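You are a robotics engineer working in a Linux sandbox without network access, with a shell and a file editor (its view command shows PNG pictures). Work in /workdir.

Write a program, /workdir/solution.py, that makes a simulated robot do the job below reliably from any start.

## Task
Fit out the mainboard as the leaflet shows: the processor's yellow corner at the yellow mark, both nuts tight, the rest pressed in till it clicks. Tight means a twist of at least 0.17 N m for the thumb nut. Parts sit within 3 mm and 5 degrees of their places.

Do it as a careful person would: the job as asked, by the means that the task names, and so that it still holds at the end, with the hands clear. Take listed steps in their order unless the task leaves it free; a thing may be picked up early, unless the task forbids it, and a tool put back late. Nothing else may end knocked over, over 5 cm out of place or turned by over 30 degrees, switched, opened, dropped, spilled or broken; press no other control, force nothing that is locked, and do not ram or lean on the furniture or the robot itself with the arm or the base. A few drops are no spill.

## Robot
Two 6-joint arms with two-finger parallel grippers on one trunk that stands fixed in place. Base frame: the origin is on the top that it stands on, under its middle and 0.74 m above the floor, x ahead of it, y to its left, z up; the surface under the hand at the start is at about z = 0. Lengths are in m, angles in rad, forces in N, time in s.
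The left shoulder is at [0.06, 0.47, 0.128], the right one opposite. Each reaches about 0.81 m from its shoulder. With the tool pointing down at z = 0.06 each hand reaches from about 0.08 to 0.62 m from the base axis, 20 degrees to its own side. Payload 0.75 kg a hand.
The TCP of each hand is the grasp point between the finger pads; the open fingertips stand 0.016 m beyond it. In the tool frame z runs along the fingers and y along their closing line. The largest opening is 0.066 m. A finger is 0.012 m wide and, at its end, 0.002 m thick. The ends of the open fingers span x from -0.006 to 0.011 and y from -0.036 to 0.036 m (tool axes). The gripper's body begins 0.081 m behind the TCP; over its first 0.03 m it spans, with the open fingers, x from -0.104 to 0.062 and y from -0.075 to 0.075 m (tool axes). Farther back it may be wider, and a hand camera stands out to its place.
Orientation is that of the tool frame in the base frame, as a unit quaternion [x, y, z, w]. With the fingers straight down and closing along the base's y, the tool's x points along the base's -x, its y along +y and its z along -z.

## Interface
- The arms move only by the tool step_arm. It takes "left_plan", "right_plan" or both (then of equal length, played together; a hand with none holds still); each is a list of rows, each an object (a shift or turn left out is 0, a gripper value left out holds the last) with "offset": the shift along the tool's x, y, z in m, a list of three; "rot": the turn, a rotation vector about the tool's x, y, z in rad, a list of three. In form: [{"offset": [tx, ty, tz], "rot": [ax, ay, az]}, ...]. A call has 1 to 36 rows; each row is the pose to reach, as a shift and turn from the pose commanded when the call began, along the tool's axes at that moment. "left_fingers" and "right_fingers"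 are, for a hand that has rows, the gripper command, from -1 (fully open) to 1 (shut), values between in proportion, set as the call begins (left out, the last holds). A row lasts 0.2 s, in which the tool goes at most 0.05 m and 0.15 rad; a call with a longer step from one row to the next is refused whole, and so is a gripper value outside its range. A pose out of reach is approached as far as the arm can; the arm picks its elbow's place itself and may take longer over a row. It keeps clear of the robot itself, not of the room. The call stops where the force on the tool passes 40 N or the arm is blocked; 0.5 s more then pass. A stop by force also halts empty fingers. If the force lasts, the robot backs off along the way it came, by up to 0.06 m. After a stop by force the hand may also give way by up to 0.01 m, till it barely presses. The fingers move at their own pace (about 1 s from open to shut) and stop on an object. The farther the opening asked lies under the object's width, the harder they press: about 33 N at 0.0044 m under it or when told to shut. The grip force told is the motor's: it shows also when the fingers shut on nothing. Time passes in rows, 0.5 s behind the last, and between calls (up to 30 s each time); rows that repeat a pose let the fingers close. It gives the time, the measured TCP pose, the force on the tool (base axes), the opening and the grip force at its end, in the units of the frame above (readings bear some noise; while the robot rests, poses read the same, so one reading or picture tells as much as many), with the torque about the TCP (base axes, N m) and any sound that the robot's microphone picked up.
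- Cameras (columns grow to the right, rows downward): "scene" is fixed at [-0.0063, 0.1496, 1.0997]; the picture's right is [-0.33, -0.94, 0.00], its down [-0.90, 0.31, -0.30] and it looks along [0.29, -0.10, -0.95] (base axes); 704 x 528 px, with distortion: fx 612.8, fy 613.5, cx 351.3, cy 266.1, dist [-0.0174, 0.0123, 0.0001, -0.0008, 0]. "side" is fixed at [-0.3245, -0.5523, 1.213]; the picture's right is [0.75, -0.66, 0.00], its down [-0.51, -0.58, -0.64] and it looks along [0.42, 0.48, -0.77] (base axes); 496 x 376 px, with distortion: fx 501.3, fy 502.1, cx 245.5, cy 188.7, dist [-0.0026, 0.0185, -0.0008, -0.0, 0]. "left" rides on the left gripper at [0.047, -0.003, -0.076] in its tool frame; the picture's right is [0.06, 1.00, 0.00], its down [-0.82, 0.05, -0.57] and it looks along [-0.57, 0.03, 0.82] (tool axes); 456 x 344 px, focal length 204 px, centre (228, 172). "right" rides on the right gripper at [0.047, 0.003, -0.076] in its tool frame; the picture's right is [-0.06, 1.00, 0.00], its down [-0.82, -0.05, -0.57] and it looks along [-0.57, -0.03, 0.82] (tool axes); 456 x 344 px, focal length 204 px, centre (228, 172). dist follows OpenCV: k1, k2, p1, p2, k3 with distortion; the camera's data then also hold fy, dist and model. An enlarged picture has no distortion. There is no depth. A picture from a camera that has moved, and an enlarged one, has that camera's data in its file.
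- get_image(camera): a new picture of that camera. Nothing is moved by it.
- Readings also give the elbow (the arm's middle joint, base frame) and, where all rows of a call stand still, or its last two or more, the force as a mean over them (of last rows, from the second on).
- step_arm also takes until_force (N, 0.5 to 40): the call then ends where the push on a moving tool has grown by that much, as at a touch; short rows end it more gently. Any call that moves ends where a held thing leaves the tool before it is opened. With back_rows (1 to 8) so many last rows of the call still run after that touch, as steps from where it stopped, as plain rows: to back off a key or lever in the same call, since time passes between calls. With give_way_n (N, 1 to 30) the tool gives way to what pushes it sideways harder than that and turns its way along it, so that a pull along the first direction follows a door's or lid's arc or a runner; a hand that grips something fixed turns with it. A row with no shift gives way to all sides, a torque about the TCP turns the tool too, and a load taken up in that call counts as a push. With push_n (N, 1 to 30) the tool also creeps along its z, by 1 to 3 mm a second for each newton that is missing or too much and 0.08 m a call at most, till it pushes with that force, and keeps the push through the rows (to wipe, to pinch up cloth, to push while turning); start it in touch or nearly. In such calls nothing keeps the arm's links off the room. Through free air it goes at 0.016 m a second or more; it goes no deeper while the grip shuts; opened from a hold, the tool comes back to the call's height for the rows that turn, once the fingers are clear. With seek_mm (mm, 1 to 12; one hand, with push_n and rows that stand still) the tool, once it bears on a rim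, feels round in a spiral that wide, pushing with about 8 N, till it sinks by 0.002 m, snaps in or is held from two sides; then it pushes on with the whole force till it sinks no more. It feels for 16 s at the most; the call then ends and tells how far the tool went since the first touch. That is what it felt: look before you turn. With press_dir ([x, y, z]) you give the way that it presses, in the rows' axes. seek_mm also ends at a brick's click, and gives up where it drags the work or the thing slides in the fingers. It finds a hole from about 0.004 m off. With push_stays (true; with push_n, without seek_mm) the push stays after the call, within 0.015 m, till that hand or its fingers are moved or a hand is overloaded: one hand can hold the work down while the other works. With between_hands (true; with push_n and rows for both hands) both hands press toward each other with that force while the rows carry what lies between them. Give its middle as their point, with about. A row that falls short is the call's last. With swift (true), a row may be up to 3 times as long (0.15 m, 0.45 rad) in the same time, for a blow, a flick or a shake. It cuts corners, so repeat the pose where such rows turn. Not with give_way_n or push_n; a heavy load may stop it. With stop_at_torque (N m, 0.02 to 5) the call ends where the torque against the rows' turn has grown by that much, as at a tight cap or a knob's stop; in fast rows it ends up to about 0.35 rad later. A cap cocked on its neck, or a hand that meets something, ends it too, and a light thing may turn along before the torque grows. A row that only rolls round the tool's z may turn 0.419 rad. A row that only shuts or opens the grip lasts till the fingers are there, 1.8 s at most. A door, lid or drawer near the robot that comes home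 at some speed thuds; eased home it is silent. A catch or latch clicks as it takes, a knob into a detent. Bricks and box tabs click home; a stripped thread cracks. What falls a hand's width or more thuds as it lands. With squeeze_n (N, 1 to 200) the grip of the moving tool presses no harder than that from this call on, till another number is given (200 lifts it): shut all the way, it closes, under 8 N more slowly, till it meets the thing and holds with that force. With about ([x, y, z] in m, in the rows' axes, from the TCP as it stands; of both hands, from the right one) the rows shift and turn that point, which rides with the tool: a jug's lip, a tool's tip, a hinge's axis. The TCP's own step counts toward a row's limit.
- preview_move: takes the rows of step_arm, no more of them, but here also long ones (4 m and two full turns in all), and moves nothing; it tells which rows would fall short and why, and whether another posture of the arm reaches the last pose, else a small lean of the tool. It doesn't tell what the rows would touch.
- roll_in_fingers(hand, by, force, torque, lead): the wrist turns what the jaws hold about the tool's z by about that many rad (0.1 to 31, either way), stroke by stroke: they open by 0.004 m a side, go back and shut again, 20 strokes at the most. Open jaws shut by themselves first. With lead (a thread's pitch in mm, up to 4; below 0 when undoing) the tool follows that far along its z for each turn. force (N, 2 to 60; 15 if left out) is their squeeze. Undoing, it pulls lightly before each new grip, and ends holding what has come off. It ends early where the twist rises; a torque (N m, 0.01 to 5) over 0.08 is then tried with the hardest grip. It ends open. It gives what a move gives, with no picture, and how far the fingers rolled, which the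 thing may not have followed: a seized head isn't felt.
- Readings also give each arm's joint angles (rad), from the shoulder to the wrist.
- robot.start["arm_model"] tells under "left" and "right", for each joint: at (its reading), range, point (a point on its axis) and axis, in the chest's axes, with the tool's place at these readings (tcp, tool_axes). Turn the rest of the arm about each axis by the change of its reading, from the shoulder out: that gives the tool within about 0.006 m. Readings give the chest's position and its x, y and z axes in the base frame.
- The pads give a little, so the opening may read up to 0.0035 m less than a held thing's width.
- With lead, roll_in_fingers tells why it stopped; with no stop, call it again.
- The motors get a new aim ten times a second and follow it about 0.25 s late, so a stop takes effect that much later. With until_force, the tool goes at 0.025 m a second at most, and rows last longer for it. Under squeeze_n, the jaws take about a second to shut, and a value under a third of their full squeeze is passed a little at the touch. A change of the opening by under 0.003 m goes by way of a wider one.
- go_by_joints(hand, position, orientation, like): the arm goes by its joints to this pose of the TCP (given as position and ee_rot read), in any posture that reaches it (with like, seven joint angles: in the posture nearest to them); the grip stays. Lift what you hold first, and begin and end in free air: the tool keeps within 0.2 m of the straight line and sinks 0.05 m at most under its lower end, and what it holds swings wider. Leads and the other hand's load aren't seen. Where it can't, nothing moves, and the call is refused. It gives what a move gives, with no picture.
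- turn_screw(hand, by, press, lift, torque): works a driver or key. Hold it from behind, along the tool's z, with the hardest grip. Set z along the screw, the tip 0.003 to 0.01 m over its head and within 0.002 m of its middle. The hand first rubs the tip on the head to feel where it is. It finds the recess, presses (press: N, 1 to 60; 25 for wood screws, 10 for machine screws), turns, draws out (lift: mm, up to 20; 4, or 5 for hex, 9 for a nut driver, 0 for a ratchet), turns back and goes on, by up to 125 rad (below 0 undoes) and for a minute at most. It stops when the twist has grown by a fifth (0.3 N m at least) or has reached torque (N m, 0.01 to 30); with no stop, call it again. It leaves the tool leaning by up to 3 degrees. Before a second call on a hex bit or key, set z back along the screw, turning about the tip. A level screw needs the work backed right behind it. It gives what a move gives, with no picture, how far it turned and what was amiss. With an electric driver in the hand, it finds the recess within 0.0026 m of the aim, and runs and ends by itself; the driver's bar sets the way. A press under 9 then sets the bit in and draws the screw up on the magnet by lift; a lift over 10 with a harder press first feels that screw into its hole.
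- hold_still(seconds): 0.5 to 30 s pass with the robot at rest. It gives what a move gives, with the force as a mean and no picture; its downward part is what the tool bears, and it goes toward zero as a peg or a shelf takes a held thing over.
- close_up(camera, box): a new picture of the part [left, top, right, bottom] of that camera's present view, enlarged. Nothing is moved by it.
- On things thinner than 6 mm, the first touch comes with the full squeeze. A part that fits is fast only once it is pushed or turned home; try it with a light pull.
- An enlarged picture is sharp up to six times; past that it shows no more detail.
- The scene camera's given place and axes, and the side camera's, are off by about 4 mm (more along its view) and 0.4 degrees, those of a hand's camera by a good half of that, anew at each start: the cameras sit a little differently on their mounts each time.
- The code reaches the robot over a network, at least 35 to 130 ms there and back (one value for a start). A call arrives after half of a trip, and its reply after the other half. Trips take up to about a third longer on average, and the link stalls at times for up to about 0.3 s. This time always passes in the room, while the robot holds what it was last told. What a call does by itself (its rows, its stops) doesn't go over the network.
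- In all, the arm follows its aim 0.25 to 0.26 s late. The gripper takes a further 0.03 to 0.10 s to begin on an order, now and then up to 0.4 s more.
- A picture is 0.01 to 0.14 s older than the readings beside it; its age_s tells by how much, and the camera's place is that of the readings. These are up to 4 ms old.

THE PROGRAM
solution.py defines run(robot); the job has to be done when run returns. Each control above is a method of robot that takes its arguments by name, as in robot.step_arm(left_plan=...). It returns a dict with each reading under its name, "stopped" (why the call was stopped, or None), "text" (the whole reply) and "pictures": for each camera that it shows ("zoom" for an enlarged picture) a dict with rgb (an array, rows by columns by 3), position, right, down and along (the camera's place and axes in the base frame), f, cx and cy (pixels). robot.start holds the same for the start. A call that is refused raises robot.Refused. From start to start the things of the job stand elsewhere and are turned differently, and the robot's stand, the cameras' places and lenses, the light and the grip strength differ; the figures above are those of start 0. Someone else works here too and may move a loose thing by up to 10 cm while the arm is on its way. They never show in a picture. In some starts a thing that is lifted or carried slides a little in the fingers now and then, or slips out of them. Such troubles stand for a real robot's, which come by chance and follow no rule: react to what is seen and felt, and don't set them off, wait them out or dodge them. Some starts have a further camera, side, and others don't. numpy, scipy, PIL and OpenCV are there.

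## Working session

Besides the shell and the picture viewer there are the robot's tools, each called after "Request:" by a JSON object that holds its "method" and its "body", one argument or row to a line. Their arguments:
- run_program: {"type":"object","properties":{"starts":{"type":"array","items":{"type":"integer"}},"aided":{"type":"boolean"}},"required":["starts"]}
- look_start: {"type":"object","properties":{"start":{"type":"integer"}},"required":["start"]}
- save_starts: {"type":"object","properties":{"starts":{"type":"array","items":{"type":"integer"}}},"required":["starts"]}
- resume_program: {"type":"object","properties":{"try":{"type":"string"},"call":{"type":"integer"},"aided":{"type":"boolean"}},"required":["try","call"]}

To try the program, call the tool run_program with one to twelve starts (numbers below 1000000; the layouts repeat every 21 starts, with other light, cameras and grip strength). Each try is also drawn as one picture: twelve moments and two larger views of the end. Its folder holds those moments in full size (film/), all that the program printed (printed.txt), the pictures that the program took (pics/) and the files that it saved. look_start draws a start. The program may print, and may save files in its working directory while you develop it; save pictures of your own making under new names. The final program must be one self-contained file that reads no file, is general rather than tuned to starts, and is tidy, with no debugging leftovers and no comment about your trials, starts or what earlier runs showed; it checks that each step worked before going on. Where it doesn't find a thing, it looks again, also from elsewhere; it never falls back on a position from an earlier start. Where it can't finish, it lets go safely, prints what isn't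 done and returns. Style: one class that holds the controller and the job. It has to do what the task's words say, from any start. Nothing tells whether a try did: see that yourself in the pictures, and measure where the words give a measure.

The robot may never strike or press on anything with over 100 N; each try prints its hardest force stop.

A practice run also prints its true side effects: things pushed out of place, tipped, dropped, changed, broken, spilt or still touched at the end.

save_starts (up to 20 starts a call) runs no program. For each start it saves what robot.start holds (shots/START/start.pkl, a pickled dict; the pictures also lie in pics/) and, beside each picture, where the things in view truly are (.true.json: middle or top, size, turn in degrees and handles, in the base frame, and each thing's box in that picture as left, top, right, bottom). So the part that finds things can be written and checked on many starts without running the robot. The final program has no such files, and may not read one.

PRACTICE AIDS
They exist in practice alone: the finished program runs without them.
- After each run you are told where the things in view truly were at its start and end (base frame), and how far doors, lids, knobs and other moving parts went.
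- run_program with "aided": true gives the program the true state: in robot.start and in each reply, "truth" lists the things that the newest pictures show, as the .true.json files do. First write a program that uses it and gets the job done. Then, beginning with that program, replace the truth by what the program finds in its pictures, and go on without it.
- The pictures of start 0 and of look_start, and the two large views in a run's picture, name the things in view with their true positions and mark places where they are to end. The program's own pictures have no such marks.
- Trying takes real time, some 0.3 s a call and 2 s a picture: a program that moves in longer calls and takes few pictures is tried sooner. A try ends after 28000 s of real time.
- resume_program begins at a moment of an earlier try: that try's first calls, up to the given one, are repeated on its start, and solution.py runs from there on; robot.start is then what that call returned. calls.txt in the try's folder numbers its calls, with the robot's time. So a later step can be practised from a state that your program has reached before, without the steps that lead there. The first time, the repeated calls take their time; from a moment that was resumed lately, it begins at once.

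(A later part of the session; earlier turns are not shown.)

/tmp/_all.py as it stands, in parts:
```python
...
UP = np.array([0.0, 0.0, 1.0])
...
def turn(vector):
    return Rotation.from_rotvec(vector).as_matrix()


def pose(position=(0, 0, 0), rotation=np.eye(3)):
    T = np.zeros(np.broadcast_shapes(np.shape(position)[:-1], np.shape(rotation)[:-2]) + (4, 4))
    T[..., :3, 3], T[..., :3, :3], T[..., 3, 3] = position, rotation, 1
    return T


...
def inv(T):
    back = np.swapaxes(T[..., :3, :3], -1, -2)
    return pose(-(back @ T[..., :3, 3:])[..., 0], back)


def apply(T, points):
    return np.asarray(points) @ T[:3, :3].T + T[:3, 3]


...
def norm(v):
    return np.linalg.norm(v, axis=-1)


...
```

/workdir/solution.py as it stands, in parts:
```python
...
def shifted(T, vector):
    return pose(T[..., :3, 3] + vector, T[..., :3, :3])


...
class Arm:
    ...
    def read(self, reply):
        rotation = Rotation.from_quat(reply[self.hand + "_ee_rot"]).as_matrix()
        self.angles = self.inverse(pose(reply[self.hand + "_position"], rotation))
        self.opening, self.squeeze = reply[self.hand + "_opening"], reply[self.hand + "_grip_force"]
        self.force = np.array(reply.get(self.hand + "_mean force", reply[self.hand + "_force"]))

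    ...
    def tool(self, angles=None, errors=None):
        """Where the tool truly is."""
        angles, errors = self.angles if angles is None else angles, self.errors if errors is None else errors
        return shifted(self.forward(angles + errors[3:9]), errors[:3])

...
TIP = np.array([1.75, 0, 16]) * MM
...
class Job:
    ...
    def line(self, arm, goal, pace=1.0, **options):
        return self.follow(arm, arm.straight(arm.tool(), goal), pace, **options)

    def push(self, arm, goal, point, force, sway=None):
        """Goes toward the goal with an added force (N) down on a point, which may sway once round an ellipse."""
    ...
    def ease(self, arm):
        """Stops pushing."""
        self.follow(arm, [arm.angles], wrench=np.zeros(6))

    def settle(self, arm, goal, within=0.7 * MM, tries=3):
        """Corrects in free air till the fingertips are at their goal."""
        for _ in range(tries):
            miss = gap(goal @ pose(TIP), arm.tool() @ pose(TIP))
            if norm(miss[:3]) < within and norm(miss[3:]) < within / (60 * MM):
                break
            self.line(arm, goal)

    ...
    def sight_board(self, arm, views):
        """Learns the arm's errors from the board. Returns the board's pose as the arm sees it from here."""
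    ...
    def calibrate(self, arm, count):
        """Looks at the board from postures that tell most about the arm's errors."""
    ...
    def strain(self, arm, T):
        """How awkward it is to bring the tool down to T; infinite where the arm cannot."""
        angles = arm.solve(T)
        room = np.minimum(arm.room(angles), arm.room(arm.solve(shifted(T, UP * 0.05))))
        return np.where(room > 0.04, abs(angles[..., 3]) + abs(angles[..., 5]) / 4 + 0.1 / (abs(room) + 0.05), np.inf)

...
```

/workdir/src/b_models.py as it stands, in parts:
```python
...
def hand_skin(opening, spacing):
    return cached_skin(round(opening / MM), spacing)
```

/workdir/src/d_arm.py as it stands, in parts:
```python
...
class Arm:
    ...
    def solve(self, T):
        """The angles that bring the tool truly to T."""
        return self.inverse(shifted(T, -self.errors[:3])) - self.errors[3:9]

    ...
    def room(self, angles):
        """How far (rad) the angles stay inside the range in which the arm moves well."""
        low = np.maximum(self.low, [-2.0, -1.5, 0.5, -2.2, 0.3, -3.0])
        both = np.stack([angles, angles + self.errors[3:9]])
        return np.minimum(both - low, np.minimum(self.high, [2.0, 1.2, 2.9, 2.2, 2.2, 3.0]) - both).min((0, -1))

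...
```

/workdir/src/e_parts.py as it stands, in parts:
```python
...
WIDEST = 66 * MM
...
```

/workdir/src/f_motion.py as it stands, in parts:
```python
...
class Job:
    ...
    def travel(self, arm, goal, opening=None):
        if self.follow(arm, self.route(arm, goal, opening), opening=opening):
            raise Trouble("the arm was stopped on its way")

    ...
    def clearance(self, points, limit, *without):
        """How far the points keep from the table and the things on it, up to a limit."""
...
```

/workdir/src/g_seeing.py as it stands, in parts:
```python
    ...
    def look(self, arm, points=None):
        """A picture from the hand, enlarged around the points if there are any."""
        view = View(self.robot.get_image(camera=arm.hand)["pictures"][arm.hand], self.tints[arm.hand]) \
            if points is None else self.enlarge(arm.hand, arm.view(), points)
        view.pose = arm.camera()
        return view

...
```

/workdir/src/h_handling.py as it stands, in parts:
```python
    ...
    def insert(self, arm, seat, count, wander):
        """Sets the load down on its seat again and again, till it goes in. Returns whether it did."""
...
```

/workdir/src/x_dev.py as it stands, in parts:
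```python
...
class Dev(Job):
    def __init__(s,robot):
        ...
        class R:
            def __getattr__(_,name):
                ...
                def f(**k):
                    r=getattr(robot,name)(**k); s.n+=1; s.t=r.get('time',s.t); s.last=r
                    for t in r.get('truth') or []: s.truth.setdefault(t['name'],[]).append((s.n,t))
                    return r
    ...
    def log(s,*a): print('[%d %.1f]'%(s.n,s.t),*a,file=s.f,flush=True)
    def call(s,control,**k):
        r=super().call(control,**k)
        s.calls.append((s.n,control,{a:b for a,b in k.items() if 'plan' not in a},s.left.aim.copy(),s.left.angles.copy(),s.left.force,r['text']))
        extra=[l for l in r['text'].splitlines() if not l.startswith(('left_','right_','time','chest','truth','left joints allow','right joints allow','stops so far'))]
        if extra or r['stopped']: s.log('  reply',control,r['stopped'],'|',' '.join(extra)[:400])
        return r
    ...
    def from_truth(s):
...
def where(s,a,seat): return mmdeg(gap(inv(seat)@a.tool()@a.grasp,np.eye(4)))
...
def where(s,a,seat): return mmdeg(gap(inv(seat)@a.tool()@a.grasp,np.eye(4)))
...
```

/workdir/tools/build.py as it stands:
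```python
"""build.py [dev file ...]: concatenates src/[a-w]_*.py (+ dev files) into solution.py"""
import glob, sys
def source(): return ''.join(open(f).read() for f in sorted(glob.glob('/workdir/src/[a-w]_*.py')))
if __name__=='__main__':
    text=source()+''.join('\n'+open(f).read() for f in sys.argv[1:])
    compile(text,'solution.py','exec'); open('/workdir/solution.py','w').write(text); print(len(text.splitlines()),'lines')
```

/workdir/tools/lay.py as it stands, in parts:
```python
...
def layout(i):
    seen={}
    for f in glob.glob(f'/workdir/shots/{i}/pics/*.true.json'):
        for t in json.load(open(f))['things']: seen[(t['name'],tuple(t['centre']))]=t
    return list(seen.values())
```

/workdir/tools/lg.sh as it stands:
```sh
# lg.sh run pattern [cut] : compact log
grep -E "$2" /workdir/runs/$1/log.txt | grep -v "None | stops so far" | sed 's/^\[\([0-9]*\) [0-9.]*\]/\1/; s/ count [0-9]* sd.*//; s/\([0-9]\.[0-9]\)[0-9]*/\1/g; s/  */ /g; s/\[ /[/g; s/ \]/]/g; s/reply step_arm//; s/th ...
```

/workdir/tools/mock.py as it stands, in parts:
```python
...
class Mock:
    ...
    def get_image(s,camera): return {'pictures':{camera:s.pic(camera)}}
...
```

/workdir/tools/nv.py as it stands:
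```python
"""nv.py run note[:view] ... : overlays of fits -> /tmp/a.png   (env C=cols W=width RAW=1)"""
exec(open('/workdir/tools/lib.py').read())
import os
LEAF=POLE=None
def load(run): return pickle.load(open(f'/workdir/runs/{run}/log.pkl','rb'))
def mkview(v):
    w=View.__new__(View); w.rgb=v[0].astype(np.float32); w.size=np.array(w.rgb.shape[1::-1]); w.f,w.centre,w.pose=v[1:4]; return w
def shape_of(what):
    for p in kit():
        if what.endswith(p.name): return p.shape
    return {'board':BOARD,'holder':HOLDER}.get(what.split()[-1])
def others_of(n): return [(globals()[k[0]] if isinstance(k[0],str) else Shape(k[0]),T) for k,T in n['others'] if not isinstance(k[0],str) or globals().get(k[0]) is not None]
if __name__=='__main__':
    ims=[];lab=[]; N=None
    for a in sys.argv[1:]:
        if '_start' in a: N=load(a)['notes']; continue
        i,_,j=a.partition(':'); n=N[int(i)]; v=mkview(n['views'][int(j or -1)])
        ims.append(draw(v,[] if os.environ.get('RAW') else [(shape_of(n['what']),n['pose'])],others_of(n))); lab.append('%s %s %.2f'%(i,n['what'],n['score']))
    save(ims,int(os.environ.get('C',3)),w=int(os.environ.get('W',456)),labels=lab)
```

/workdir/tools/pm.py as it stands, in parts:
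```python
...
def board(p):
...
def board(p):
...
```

```bash
cd /workdir && grep -E "fit " runs/022_start16/log.txt | sed 's/ count.*//' | tr '\n' ';' | cut -c1-1500; C=3 W=520 RAW=1 python3 tools/nv.py 022_start16 11 13 19 27 29 21
```

```text
[4 7.1] fit 0 board score 0.77;[7 14.4] fit 1 board score 0.71;[10 18.4] fit 2 board score 0.70;[13 22.4] fit 3 board score 0.76;[16 27.2] fit 4 board score 0.78;[20 38.0] fit 5 board score 0.72;[22 45.1] fit 6 first memory module score 0.56;[24 46.7] fit 7 first memory module score 0.59;[32 58.8] fit 8 held first memory module score 0.54;[32 58.8] fit 9 board score 0.79;[38 63.9] fit 10 held first memory module score 0.56;[38 63.9] fit 11 board score 0.78;[68 93.3] fit 12 board score 0.71;[68 93.3] fit 13 seated first memory module score 0.71;[70 99.6] fit 14 second memory module score 0.57;[72 101.3] fit 15 second memory module score 0.57;[80 112.8] fit 16 held second memory module score 0.58;[80 112.8] fit 17 board score 0.68;[86 118.2] fit 18 held second memory module score 0.52;[86 118.2] fit 19 board score 0.66;[120 144.3] fit 20 board score 0.67;[120 144.3] fit 21 seated second memory module score 0.61;[122 152.7] fit 22 network card score 0.55;[124 154.4] fit 23 network card score 0.55;[132 166.7] fit 24 held network card score 0.79;[132 166.7] fit 25 board score 0.84;[138 172.0] fit 26 held network card score 0.71;[138 172.0] fit 27 board score 0.76;[168 200.9] fit 28 board score 0.81;[168 200.9] fit 29 seated network card score 0.63;
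```

View /tmp/a.png

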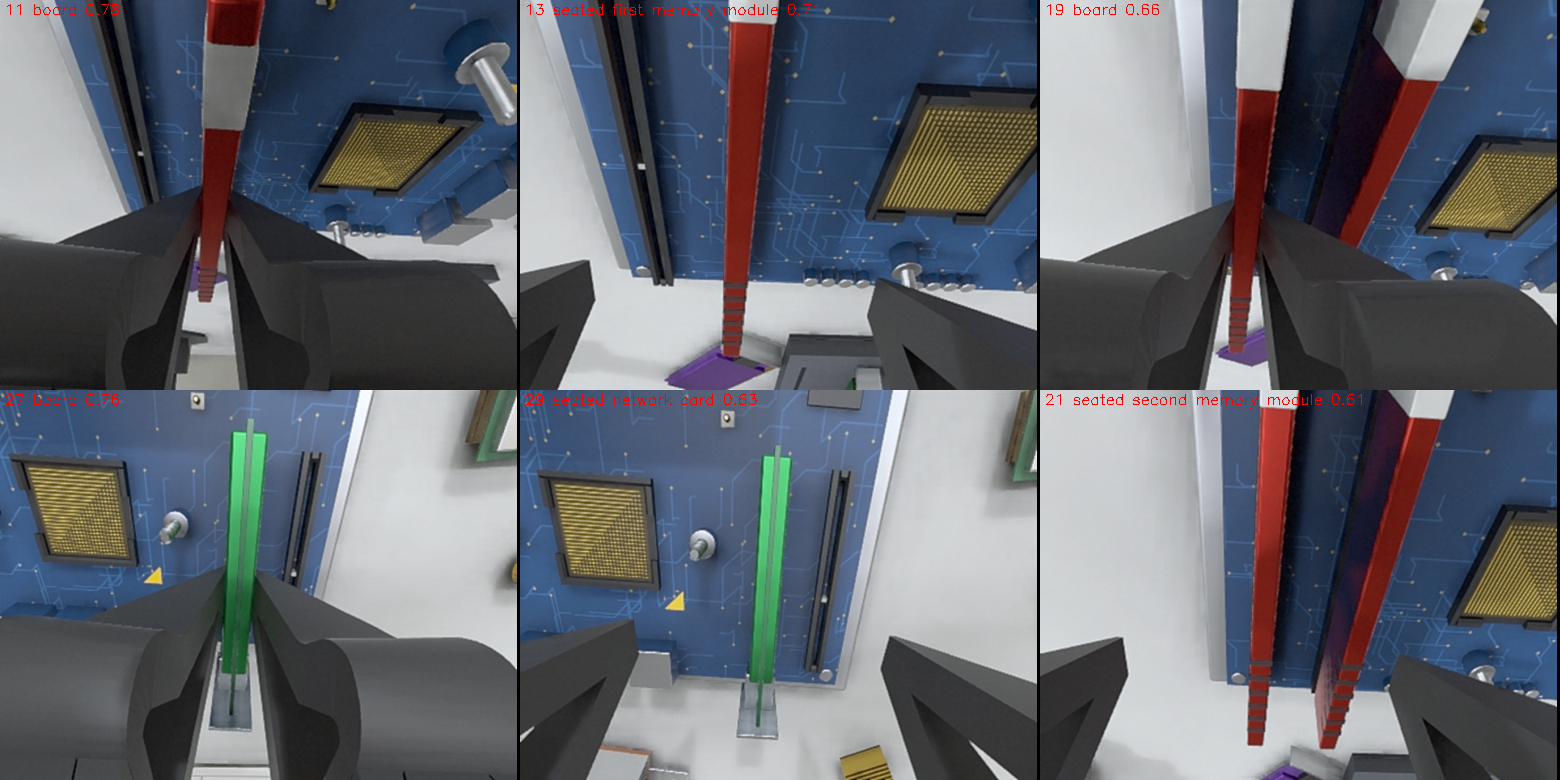

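```bash
cd /workdir && tail -3 runs/022_start16/calls.txt | cut -c1-200; grep errors runs/022_start16/log.txt; cat > /tmp/x6.py <<'E'
def run(robot):
    class F: start=pickle.load(open('/workdir/shots/16/start.pkl','rb'))
    F.start['truth']=layout_(16)
    s=Dev(F); s.from_truth(); s.robot=robot; a=s.left
    s.call('hold_still',seconds=.5); a.aim=a.angles-a.sag
    L=pickle.load(open('/workdir/runs/022_start16/log.pkl','rb')); a.aim=L['calls'][-1][3]
    a.errors=np.array([float(x) for x in [l for l in open('/workdir/runs/022_start16/log.txt') if 'errors' in l][0].split('errors')[1].strip(' []\n').split()])*1e-3
    for p in s.parts[6:9]: p.pose=s.board.pose@p.seats[0]
    out=[]
    for p,d in((s.parts[7],(1,0,0)),(s.parts[6],(-1,0,0)),(s.parts[8],(0,-1,0)),(s.parts[8],(0,1,0))):
        c=apply(p.pose,(0,0,.01)); d=s.board.pose[:3,:3]@d; best=None
        for el in(.6,.75,.9,1.05):
          for roll in np.arange(12)*np.pi/6:
            z=-(d*np.cos(el)+UP*np.sin(el)); x=np.cross(z,UP); x/=norm(x); R=np.array([x,np.cross(z,x),z]).T@turn((0,0,roll))
            T=pose(c-z*.2,R)@inv(a.mount)
            if best is None and a.room(a.solve(T))>.1 and s.clearance(apply(T,hand_skin(WIDEST,15)),.03)>=.02: best=T
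        if best is None: continue
        try: s.travel(a,best)
        except Trouble: continue
        out.append(s.look(a,apply(p.pose,p.surroundings)).rgb)
    cv2.imwrite('side.png',cv2.resize(np.vstack([np.hstack((out+[out[0]*0]*4)[i:i+2]) for i in(0,2)]).clip(0,255)[...,::-1]**.7*255**.3,None,fx=1.7,fy=1.7,interpolation=cv2.INTER_CUBIC))
def layout_(i):
    import sys; sys.path.insert(0,'/workdir/tools'); from lay import layout
    return layout(i)
E
python3 tools/build.py src/x_dev.py /tmp/x6.py
```

```text
166 200.9 s step_arm
167 201.0 s get_image
168 201.0 s close_up
[20 38.0] errors [ 5.79  0.2  -0.09 -9.34  4.79  1.78 19.29 24.75 -3.22  0.44  1.64  0.43  5.38  4.48 -0.35]
1116 lines
```

Request:
{"method": "resume_program", "body": {
  "try": "022_start16",
  "call": 168
}}

```text
start 16: the program ran to its end; ended at 233 s after 12 calls; force stops 0; side effects: none; picture: runs/023_start16/film.png
truly, at the start (base frame, m): mainboard test rig middle [0.264, 0.17, 0.026], turned 173.0 degrees; processor middle [0.254, 0.336, 0.017], turned -89.0 degrees; processor cooler middle [0.439, 0.1, 0.021], turned -12.0 degrees; thumb nut middle [0.327, 0.378, 0.008], turned -54.0 degrees; thumb nut middle [0.421, 0.453, 0.008], turned 97.0 degrees; cooler fan middle [0.248, 0.458, 0.008], turned 164.0 degrees; memory module middle [0.376, -0.044, 0.028], turned -96.0 degrees; memory module middle [0.373, -0.083, 0.028], turned -96.0 degrees; network card middle [0.284, -0.064, 0.038], turned -96.0 degrees; sound card middle [0.188, -0.043, 0.006], turned -130.0 degrees; chip heat sink middle [0.441, 0.277, 0.008], turned 22.0 degrees; boot stick middle [0.369, -0.119, 0.029], turned -96.0 degrees; beeper middle [0.363, 0.506, 0.007],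 turned -97.0 degrees; arcade stick case middle [0.33, -0.44, 0.026], turned -90.0 degrees; leaflet middle [0.629, -0.44, 0.133], turned -90.0 degrees; shaft sleeve middle [0.395, -0.25, 0.016], turned -90.0 degrees
truly, at the end (base frame, m): mainboard test rig middle [0.264, 0.17, 0.026], turned 173.0 degrees; processor middle [0.254, 0.336, 0.017], turned -89.0 degrees; processor cooler middle [0.439, 0.1, 0.021], turned -12.0 degrees; thumb nut middle [0.327, 0.378, 0.008], turned -54.0 degrees; thumb nut middle [0.421, 0.453, 0.008], turned 97.0 degrees; cooler fan middle [0.248, 0.458, 0.008], turned 164.0 degrees; memory module middle [0.188, 0.161, 0.041], turned 173.0 degrees; memory module middle [0.218, 0.157, 0.041], turned 173.0 degrees; network card middle [0.306, 0.213, 0.052], turned 173.0 degrees; sound card middle [0.188, -0.043, 0.006], turned -130.0 degrees; chip heat sink middle [0.441, 0.277, 0.008], turned 22.0 degrees; boot stick middle [0.369, -0.119, 0.029], turned -96.0 degrees; beeper middle [0.363, 0.506, 0.007], turned -97.0 degrees; card holder middle [0.344, -0.07, 0.008], turned -96.0 degrees; processor rest middle [0.254, 0.336, 0.007], turned -89.0 degrees; ball top middle [0.33, -0.175, 0.016], turned -90.0 degrees
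[ WARN:0@278.623] global loadsave.cpp:1063 imwrite_ Unsupported depth image for selected encoder is fallbacked to CV_8U.
```

View /workdir/runs/023_start16/side.png

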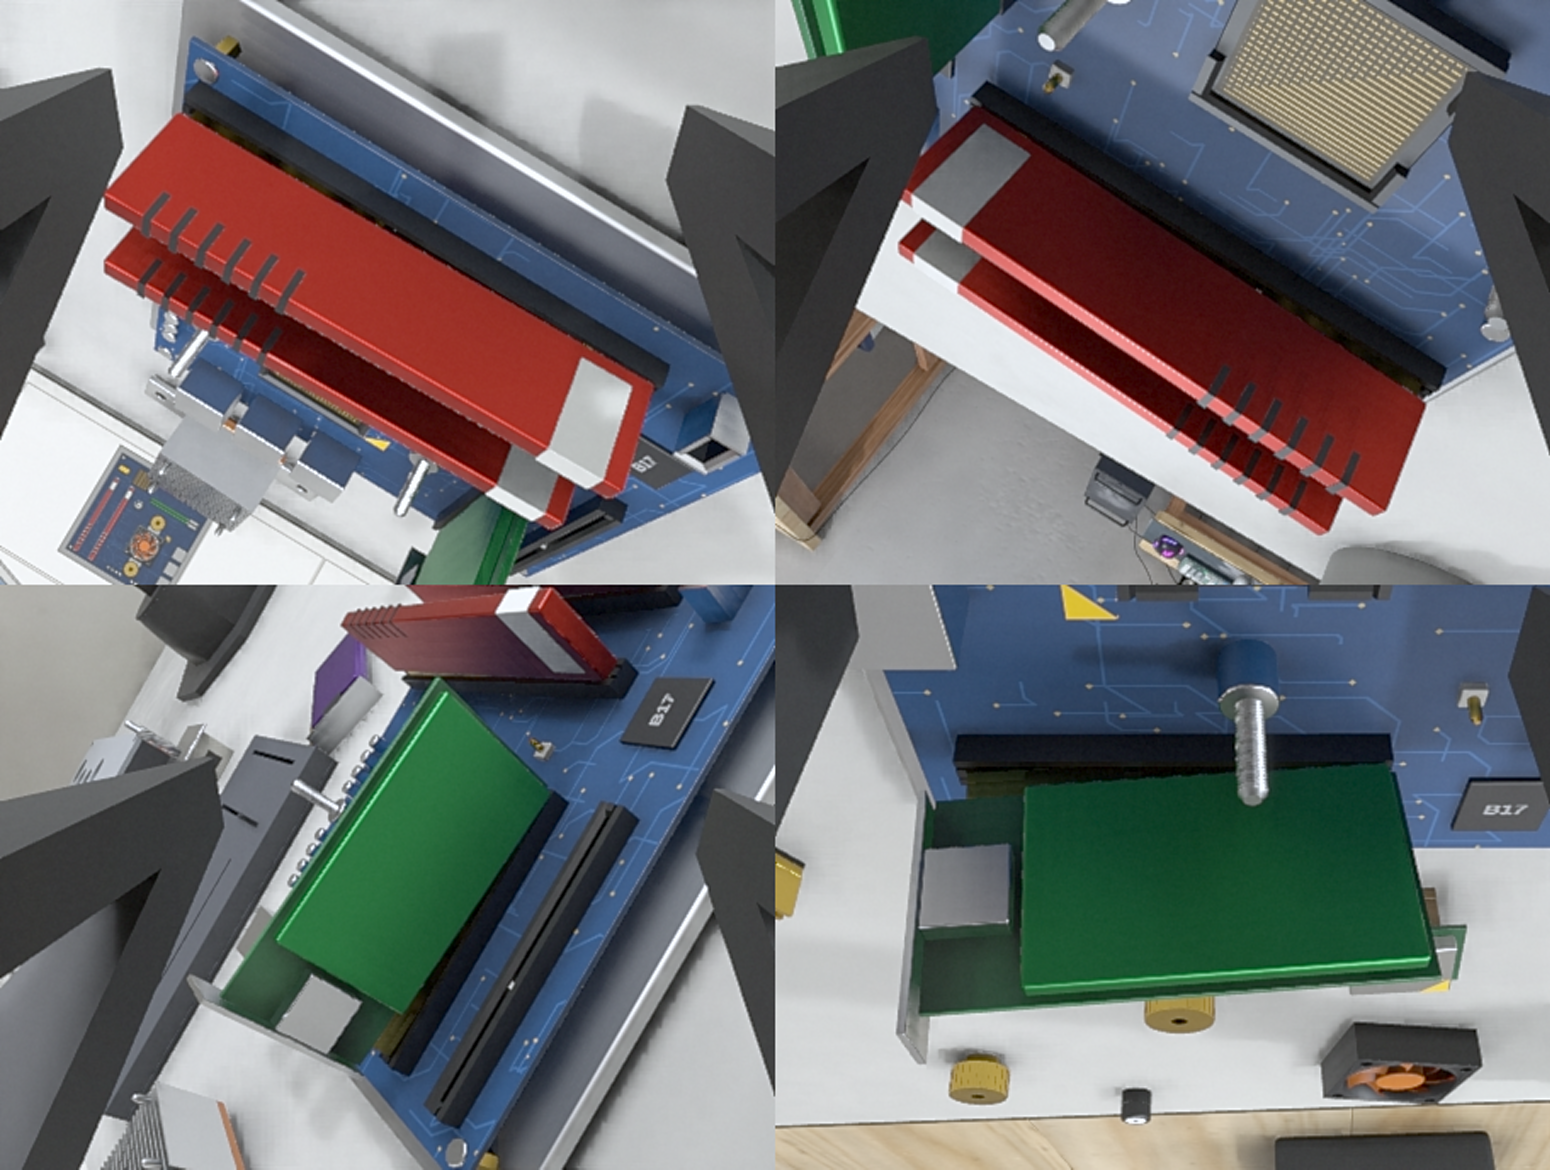

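```bash
cd /workdir
cat >> src/x_dev.py <<'E'
def revive(robot,run,i):
    """a Dev for resume_program from the end of an earlier run"""
    import sys; sys.path.insert(0,'/workdir/tools'); from lay import layout
    class F:
        start=pickle.load(open(f'/workdir/shots/{i}/start.pkl','rb'))
        def __getattr__(_,n): return getattr(robot,n)
    F.start['truth']=layout(i); s=Dev(F()); s.from_truth()
    s.call('hold_still',seconds=.5); L=pickle.load(open(f'/workdir/runs/{run}/log.pkl','rb')); s.left.aim=L['calls'][-1][3]; s.right.aim=s.right.angles-s.right.sag
    return s
def tz(s,p,P):
    s.robot.get_image(camera='scene')
    return [(round(t['centre'][2]*1e3),t['tilt']) for n,t in s.truth.get(p.true_name,[]) if n==s.n and norm(np.array(t['centre'][:2])-P[:2])<.02]
E
cat > /tmp/x7.py <<'E'
def run(robot):
    i,todo={.264:(16,(6,7,8)),.347:(12,(6,7)),.25:(17,(6,7)),.269:(4,(7,))}[float(open('/tmp/which').read())]
    s=revive(robot,'022_start%d'%i,i); a=s.left
    for p in s.parts[6:10]:
        if p.pose is not None and abs(p.pose[2,2])>.9: p.pose=s.board.pose@p.seats[0]
    s.calibrate(a,4)
    for k in todo:
        p=s.parts[k]; n=s.clicks; top=.036 if k<8 else .05; ax=np.array((0,1,0) if k<8 else (1,0,0))
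        G=[pose(UP*top-R@TIP,R) for R in [np.array([np.cross(c,-UP),c,-UP]).T for c in(ax,-ax)]]
        G=min(G,key=lambda G:s.strain(a,p.pose@G)); s.log('=====',p.name,s.strain(a,p.pose@G))
        s.travel(a,shifted(p.pose@G,UP*.03),WIDEST)
        B=s.sight_board(a,[s.look(a)]); S=B@p.seats[0]; T=S@G
        s.line(a,shifted(T,UP*.01),.5); s.settle(a,shifted(T,UP*.01))
        s.line(a,T,.12,wrench=np.zeros(6)); a.grasp=inv(G); s.log('touch',where(s,a,S),a.force,tz(s,p,S[:3,3]))
        for F in(8,14,20,25,29,33,36,45):
            st=s.push(a,pose(a.tool()[:3,3]-UP*.0005,T[:3,:3]),apply(S,UP*top),F,None); s.log(' down',F,where(s,a,S),a.force,tz(s,p,S[:3,3]))
            if s.clicks>n or st: break
        s.ease(a); s.line(a,shifted(a.tool(),UP*.04),.6); s.log('after',tz(s,p,S[:3,3]))
E
echo .264 > /tmp/which; python3 tools/build.py src/x_dev.py /tmp/x7.py; sed -i "s#float(open('/tmp/which').read())#.264#" solution.py
```

```text
1122 lines
```

Request:
{"method": "resume_program", "body": {
  "try": "022_start16",
  "call": 168,
  "aided": true
}}

```text
start 16: the program ran to its end; ended at 283 s after 82 calls; force stops 1, the hardest at 44 N; side effects: none; picture: runs/024_start16/film.png
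truly, at the start (base frame, m): mainboard test rig middle [0.264, 0.17, 0.026], turned 173.0 degrees; processor middle [0.254, 0.336, 0.017], turned -89.0 degrees; processor cooler middle [0.439, 0.1, 0.021], turned -12.0 degrees; thumb nut middle [0.327, 0.378, 0.008], turned -54.0 degrees; thumb nut middle [0.421, 0.453, 0.008], turned 97.0 degrees; cooler fan middle [0.248, 0.458, 0.008], turned 164.0 degrees; memory module middle [0.376, -0.044, 0.028], turned -96.0 degrees; memory module middle [0.373, -0.083, 0.028], turned -96.0 degrees; network card middle [0.284, -0.064, 0.038], turned -96.0 degrees; sound card middle [0.188, -0.043, 0.006], turned -130.0 degrees; chip heat sink middle [0.441, 0.277, 0.008], turned 22.0 degrees; boot stick middle [0.369, -0.119, 0.029], turned -96.0 degrees; beeper middle [0.363, 0.506, 0.007], turned -97.0 degrees; arcade stick case middle [0.33, -0.44, 0.026], turned -90.0 degrees; leaflet middle [0.629, -0.44, 0.133], turned -90.0 degrees; shaft sleeve middle [0.395, -0.25, 0.016], turned -90.0 degrees
truly, at the end (base frame, m): mainboard test rig middle [0.264, 0.17, 0.026], turned 173.0 degrees; processor middle [0.254, 0.336, 0.017], turned -89.0 degrees; processor cooler middle [0.439, 0.1, 0.021], turned -12.0 degrees; thumb nut middle [0.327, 0.378, 0.008], turned -54.0 degrees; thumb nut middle [0.421, 0.453, 0.008], turned 97.0 degrees; cooler fan middle [0.248, 0.458, 0.008], turned 164.0 degrees; memory module middle [0.187, 0.16, 0.04], turned 173.0 degrees; memory module middle [0.218, 0.157, 0.039], turned 173.0 degrees; network card middle [0.307, 0.213, 0.049], turned 173.0 degrees; sound card middle [0.188, -0.043, 0.006], turned -130.0 degrees; chip heat sink middle [0.441, 0.277, 0.008], turned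 22.0 degrees; boot stick middle [0.369, -0.119, 0.029], turned -96.0 degrees; beeper middle [0.363, 0.506, 0.007], turned -97.0 degrees; processor rest middle [0.254, 0.336, 0.007], turned -89.0 degrees; leaflet middle [0.605, 0.162, 0.133], turned -94.0 degrees; card holder middle [0.344, -0.07, 0.008], turned -96.0 degrees
```

```bash
cd /workdir && bash tools/lg.sh 024_start16 "====|touch|down|snap|FAIL|stop|TROU|after" 110 | head -45
```

```text
14 ===== first memory module 0.3
22 touch [-0.5 1.0 3.0 0.2 0.2 -0.4] [-0.8 0.1 6.5] [(41, 2)]
24 down 8 [-0.7 1.1 2.9 0.2 0.2 -0.4] [-1.4 4.7 8.4] [(41, 2)]
26 down 14 [0.4 1.9 1.1 0.0 0.0 -0.0] [-1.8 1.4 10.5] [(40, 0)]
28 down 20 [0.6 2.1 0.9 -0.0 0.1 -0.0] [0.7 -0.6 21.1] [(40, 0)]
30 down 25 [0.9 2.2 -0.2 0.0 0.1 -0.0] [1.8 -4.7 25.1] [(39, 1)]
32 down 29 [1.1 2.2 -0.3 0.0 0.1 -0.0] [-0.4 0.1 30.] [(39, 1)]
34 down 33 [1.2 2.2 -0.3 0.0 0.1 -0.0] [0.8 1.1 30.6] [(39, 1)]
36 down 36 [1.2 2.2 -0.4 0.0 0.1 -0.0] [-0.6 0.8 40.] [(39, 1)]
37  stop 2 : the force on the tool passed its limit at 44 N (the readings are from after the stop);  | stopped
38 down 45 [0.4 2.0 -0.0 0.0 0.3 -0.0] [1.8 -2.2 5.2] [(39, 1)]
41 after [(39, 0)]
41 ===== second memory module 0.4
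48 touch [-0.6 1.0 3.1 0.2 0.2 -0.1] [0.4 -0.5 6.5] [(41, 2)]
50 down 8 [-0.3 0.9 3.2 -0.0 -0.1 -0.1] [-1.6 5.3 9.1] [(41, 2)]
52 down 14 [-0.3 1.1 2.9 -0.0 -0.1 -0.1] [0.9 -0.4 12.3] [(41, 1)]
53  None | heard: snap
54 down 20 [1.3 1.8 1.0 -0.1 -0.1 -0.2] [1.5 -2.2 12.3] [(40, 2)]
57 after [(40, 2)]
57 ===== network card 0.3
65 touch [-0.7 2.3 4.4 0.5 0.3 0.0] [-0.5 -1.3 7.4] [(53, 3)]
67 down 8 [-0.4 1.1 4.5 -0.1 0.0 -0.1] [-1.8 3.1 9.3] [(53, 3)]
69 down 14 [-0.7 1.3 4.2 -0.0 0.2 -0.1] [2.6 -2.2 14.6] [(53, 3)]
71 down 20 [-0.7 1.2 4.1 -0.0 0.2 -0.1] [-1. 0.2 18.1] [(53, 3)]
73 down 25 [-1.0 0.8 4.1 -0.1 0.2 -0.1] [-2.7 2.4 23.8] [(53, 2)]
75 down 29 [-1.0 0.7 3.9 -0.1 0.2 -0.1] [-0.1 0.1 25.6] [(53, 2)]
77 down 33 [-1.0 0.6 3.4 -0.1 0.2 -0.1] [-1.1 0.9 29.1] [(53, 2)]
78  None | heard: snap
79 down 36 [-1.0 -2.4 -0.5 -0.5 -0.2 -0.1] [2.3 0.7 31.] [(49, 3)]
82 after [(49, 1)]
```

```bash
cd /workdir && ls runs/024_start16 runs/024_start16/pics | head -20; grep -c . runs/024_start16/calls.txt; grep -v -E "step_arm$|get_image$|close_up$" runs/024_start16/calls.txt | head; cat runs/024_start16/printed.txt | head; grep -n "heard" runs/02[0-4]*/log.txt | sed 's/reply step_arm//; s/stops so far.*//' | cut -c1-150
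```

```text
runs/024_start16:
calls.txt
film
film.png
log.txt
pics
printed.txt
solution.py

runs/024_start16/pics:
194_zoom.json
194_zoom.png
197_left.json
197_left.png
198_zoom.json
198_zoom.png
202_left.json
202_left.png
203_zoom.json
203_zoom.png
250
169 202.2 s hold_still
runs/020_start16/log.txt:66:[113 147.3]    None | heard: snap
runs/020_start16/log.txt:89:[146 186.1]    None | heard: snap
runs/020_start16/log.txt:260:[427 508.2]    None | heard: snap
runs/020_start16/log.txt:282:[459 546.7]    None | heard: snap
runs/020_start4/log.txt:101:[166 216.7]    None | heard: snap
runs/020_start4/log.txt:123:[197 259.0]    None | heard: snap
runs/020_start4/log.txt:218:[347 437.4]    None | heard: snap
runs/021_start4/log.txt:37:[63 99.8]    None | heard: snap
runs/021_start4/log.txt:137:[214 323.4]    None | heard: snap
runs/022_start12/log.txt:81:[146 183.4]    None | heard: snap
runs/022_start17/log.txt:84:[152 180.8]    None | heard: snap
runs/022_start4/log.txt:28:[56 87.1]    None | heard: snap
runs/022_start4/log.txt:79:[141 181.6]    None | heard: snap
runs/024_start16/log.txt:23:[53 258.8]    None | heard: snap
runs/024_start16/log.txt:35:[78 280.2]    None | heard: snap
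```

```bash
cd /workdir && python3 - <<'E'
p='src/x_dev.py'; s=open(p).read()
s=s.replace("""                    for t in r.get('truth')""","""                    if name in('get_image','close_up') and 'heard' in r.get('text',''): s.log('IMAGE heard',r['text'][-200:])
                    for t in r.get('truth')""")
open(p,'w').write(s)
s=open('/tmp/x7.py').read()
s=s.replace("float(open('/tmp/which').read())","WHICH").replace("if s.clicks>n or st: break","if st or F>=29 and s.clicks>n: break").replace(",36,45)",",36)")
s+="    s.log(s.robot.get_image(camera='scene')['text'][:300])\n"
open('/tmp/x7.py','w').write(s)
E
python3 tools/build.py src/x_dev.py /tmp/x7.py; echo "WHICH=.264" >> solution.py
```

```text
1124 lines
```

Request:
{"method": "resume_program", "body": {
  "try": "022_start16",
  "call": 168,
  "aided": true
}}

```text
start 16: the program ran to its end; ended at 283 s after 81 calls; force stops 0; side effects: none; picture: runs/025_start16/film.png
truly, at the start (base frame, m): mainboard test rig middle [0.264, 0.17, 0.026], turned 173.0 degrees; processor middle [0.254, 0.336, 0.017], turned -89.0 degrees; processor cooler middle [0.439, 0.1, 0.021], turned -12.0 degrees; thumb nut middle [0.327, 0.378, 0.008], turned -54.0 degrees; thumb nut middle [0.421, 0.453, 0.008], turned 97.0 degrees; cooler fan middle [0.248, 0.458, 0.008], turned 164.0 degrees; memory module middle [0.376, -0.044, 0.028], turned -96.0 degrees; memory module middle [0.373, -0.083, 0.028], turned -96.0 degrees; network card middle [0.284, -0.064, 0.038], turned -96.0 degrees; sound card middle [0.188, -0.043, 0.006], turned -130.0 degrees; chip heat sink middle [0.441, 0.277, 0.008], turned 22.0 degrees; boot stick middle [0.369, -0.119, 0.029], turned -96.0 degrees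; beeper middle [0.363, 0.506, 0.007], turned -97.0 degrees; arcade stick case middle [0.33, -0.44, 0.026], turned -90.0 degrees; leaflet middle [0.629, -0.44, 0.133], turned -90.0 degrees; shaft sleeve middle [0.395, -0.25, 0.016], turned -90.0 degrees
truly, at the end (base frame, m): mainboard test rig middle [0.264, 0.17, 0.026], turned 173.0 degrees; processor middle [0.254, 0.336, 0.017], turned -89.0 degrees; processor cooler middle [0.439, 0.1, 0.021], turned -12.0 degrees; thumb nut middle [0.327, 0.378, 0.008], turned -54.0 degrees; thumb nut middle [0.421, 0.453, 0.008], turned 97.0 degrees; cooler fan middle [0.248, 0.458, 0.008], turned 164.0 degrees; memory module middle [0.188, 0.16, 0.039], turned 173.0 degrees; memory module middle [0.218, 0.157, 0.039], turned 173.0 degrees; network card middle [0.305, 0.2, 0.05], turned 173.0 degrees; sound card middle [0.188, -0.043, 0.006], turned -130.0 degrees; chip heat sink middle [0.441, 0.277, 0.008], turned 22.0 degrees; boot stick middle [0.369, -0.119, 0.029], turned -96.0 degrees; beeper middle [0.363, 0.506, 0.007], turned -97.0 degrees; processor rest middle [0.254, 0.336, 0.007], turned -89.0 degrees; card holder middle [0.344, -0.07, 0.008], turned -96.0 degrees; leaflet middle [0.605, 0.162, 0.133], turned -94.0 degrees
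```

```bash
cd /workdir && bash tools/lg.sh 025_start16 "====|touch|down|snap|FAIL|stop|TROU|after|heard" 110 | head -45; tail -3 runs/025_start16/log.txt | cut -c1-300
```

```text
14 ===== first memory module 0.3
22 touch [-0.3 1.4 2.7 0.3 0.2 0.1] [0.2 0.2 7.8] [(41, 2)]
24 down 8 [-0.4 1.2 2.9 0.0 0.1 -0.0] [-1.9 5.2 9.6] [(41, 2)]
25  None | heard: snap
26 down 14 [0.5 1.9 0.9 -0.1 -0.1 -0.0] [-0.5 1.8 10.4] [(40, 0)]
28 down 20 [0.8 2.3 0.6 0.4 0.3 -0.0] [1.6 -4.3 17.7] [(40, 1)]
30 down 25 [1.5 2.3 -0.2 0.3 0.2 -0.0] [-0.1 2.5 23.3] [(39, 2)]
32 down 29 [1.5 2.3 -0.5 0.2 0.2 -0.0] [-1.8 2.9 27.3] [(39, 2)]
35 after [(39, 1)]
35 ===== second memory module 0.4
42 touch [-0.5 0.5 2.6 0.2 0.2 -0.0] [0.7 1.9 9.3] [(41, 2)]
44 down 8 [-0.3 0.3 2.5 0.0 -0.0 0.0] [-1.7 4.8 10.5] [(41, 2)]
46 down 14 [-0.2 0.5 2.1 0.0 -0.0 0.0] [-0.3 3. 12.7] [(41, 1)]
47  None | heard: snap
48 down 20 [0.2 1.2 0.8 0.0 -0.0 0.0] [0.8 -3. 20.1] [(40, 0)]
50 down 25 [0.3 1.2 -0.2 0.0 0.0 0.0] [0.8 0.5 26.3] [(39, 0)]
52 down 29 [0.3 1.2 -0.4 0.0 0.0 0.0] [0.6 2.1 35.6] [(39, 0)]
55 after [(39, 0)]
55 ===== network card 0.3
63 touch [-1.9 3.9 4.4 0.6 0.4 0.0] [-2.7 0.8 8.] [(53, 3)]
65 down 8 [-2.0 6.5 4.2 0.0 0.3 -0.1] [-2.5 2.4 7.8] [(52, 7)]
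67 down 14 [-2.2 8.1 3.8 -0. 0.2 -0.5] [-3.9 1.8 13.4] [(52, 8)]
69 down 20 [-2.2 11.9 3.0 0.0 0.1 -0.3] [-3.1 1. 17.3] [(52, 13)]
71 down 25 [-2.3 19.0 0.7 0.4 0.1 -0.9] [-2. -2.2 18.] [(51, 21)]
73 down 29 [-2.0 28.3 -4.6 0.8 -0.0 -1.1] [2.3 -5.5 18.4] [(48, 33)]
75 down 33 [-1.8 31.1 -6.9 0.4 -0.0 -0.7] [-3.4 5. 29.3] [(47, 38)]
77 down 36 [-1.7 31.0 -7.1 0.1 -0.1 -0.6] [-4.6 9.3 37.6] [(47, 38)]
80 after [(50, 28)]
[77 279.8]  down 36 [-1.77 31.09 -7.17  0.17 -0.18 -0.69] [-4.6  9.3 37.6] [(47, 38)]
[80 282.9] after [(50, 28)]
[81 282.9] taken
```

```bash
cd /workdir
grep -E "fit .*card" runs/022_start{4,12,17}/log.txt | sed 's/ count.*//; s/runs.//; s/.log.txt:\[[^]]*\]//' | tr '\n' ';'; C=3 W=640 python3 tools/nv.py 022_start16 23 26 29 022_start12 23 26 29
```

```text
022_start4 fit 22 network card score 0.66;022_start4 fit 23 network card score 0.70;022_start4 fit 24 held network card score 0.71;022_start4 fit 26 held network card score 0.71;022_start4 fit 29 seated network card score 0.73;022_start12 fit 22 sound card score 0.69;022_start12 fit 23 sound card score 0.69;022_start12 fit 24 held sound card score 0.72;022_start12 fit 26 held sound card score 0.67;022_start12 fit 29 seated sound card score 0.59;022_start17 fit 22 sound card score 0.73;022_start17 fit 23 sound card score 0.62;022_start17 fit 24 held sound card score 0.49;022_start17 fit 26 held sound card score 0.51;022_start17 fit 29 seated sound card score 0.48;
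```

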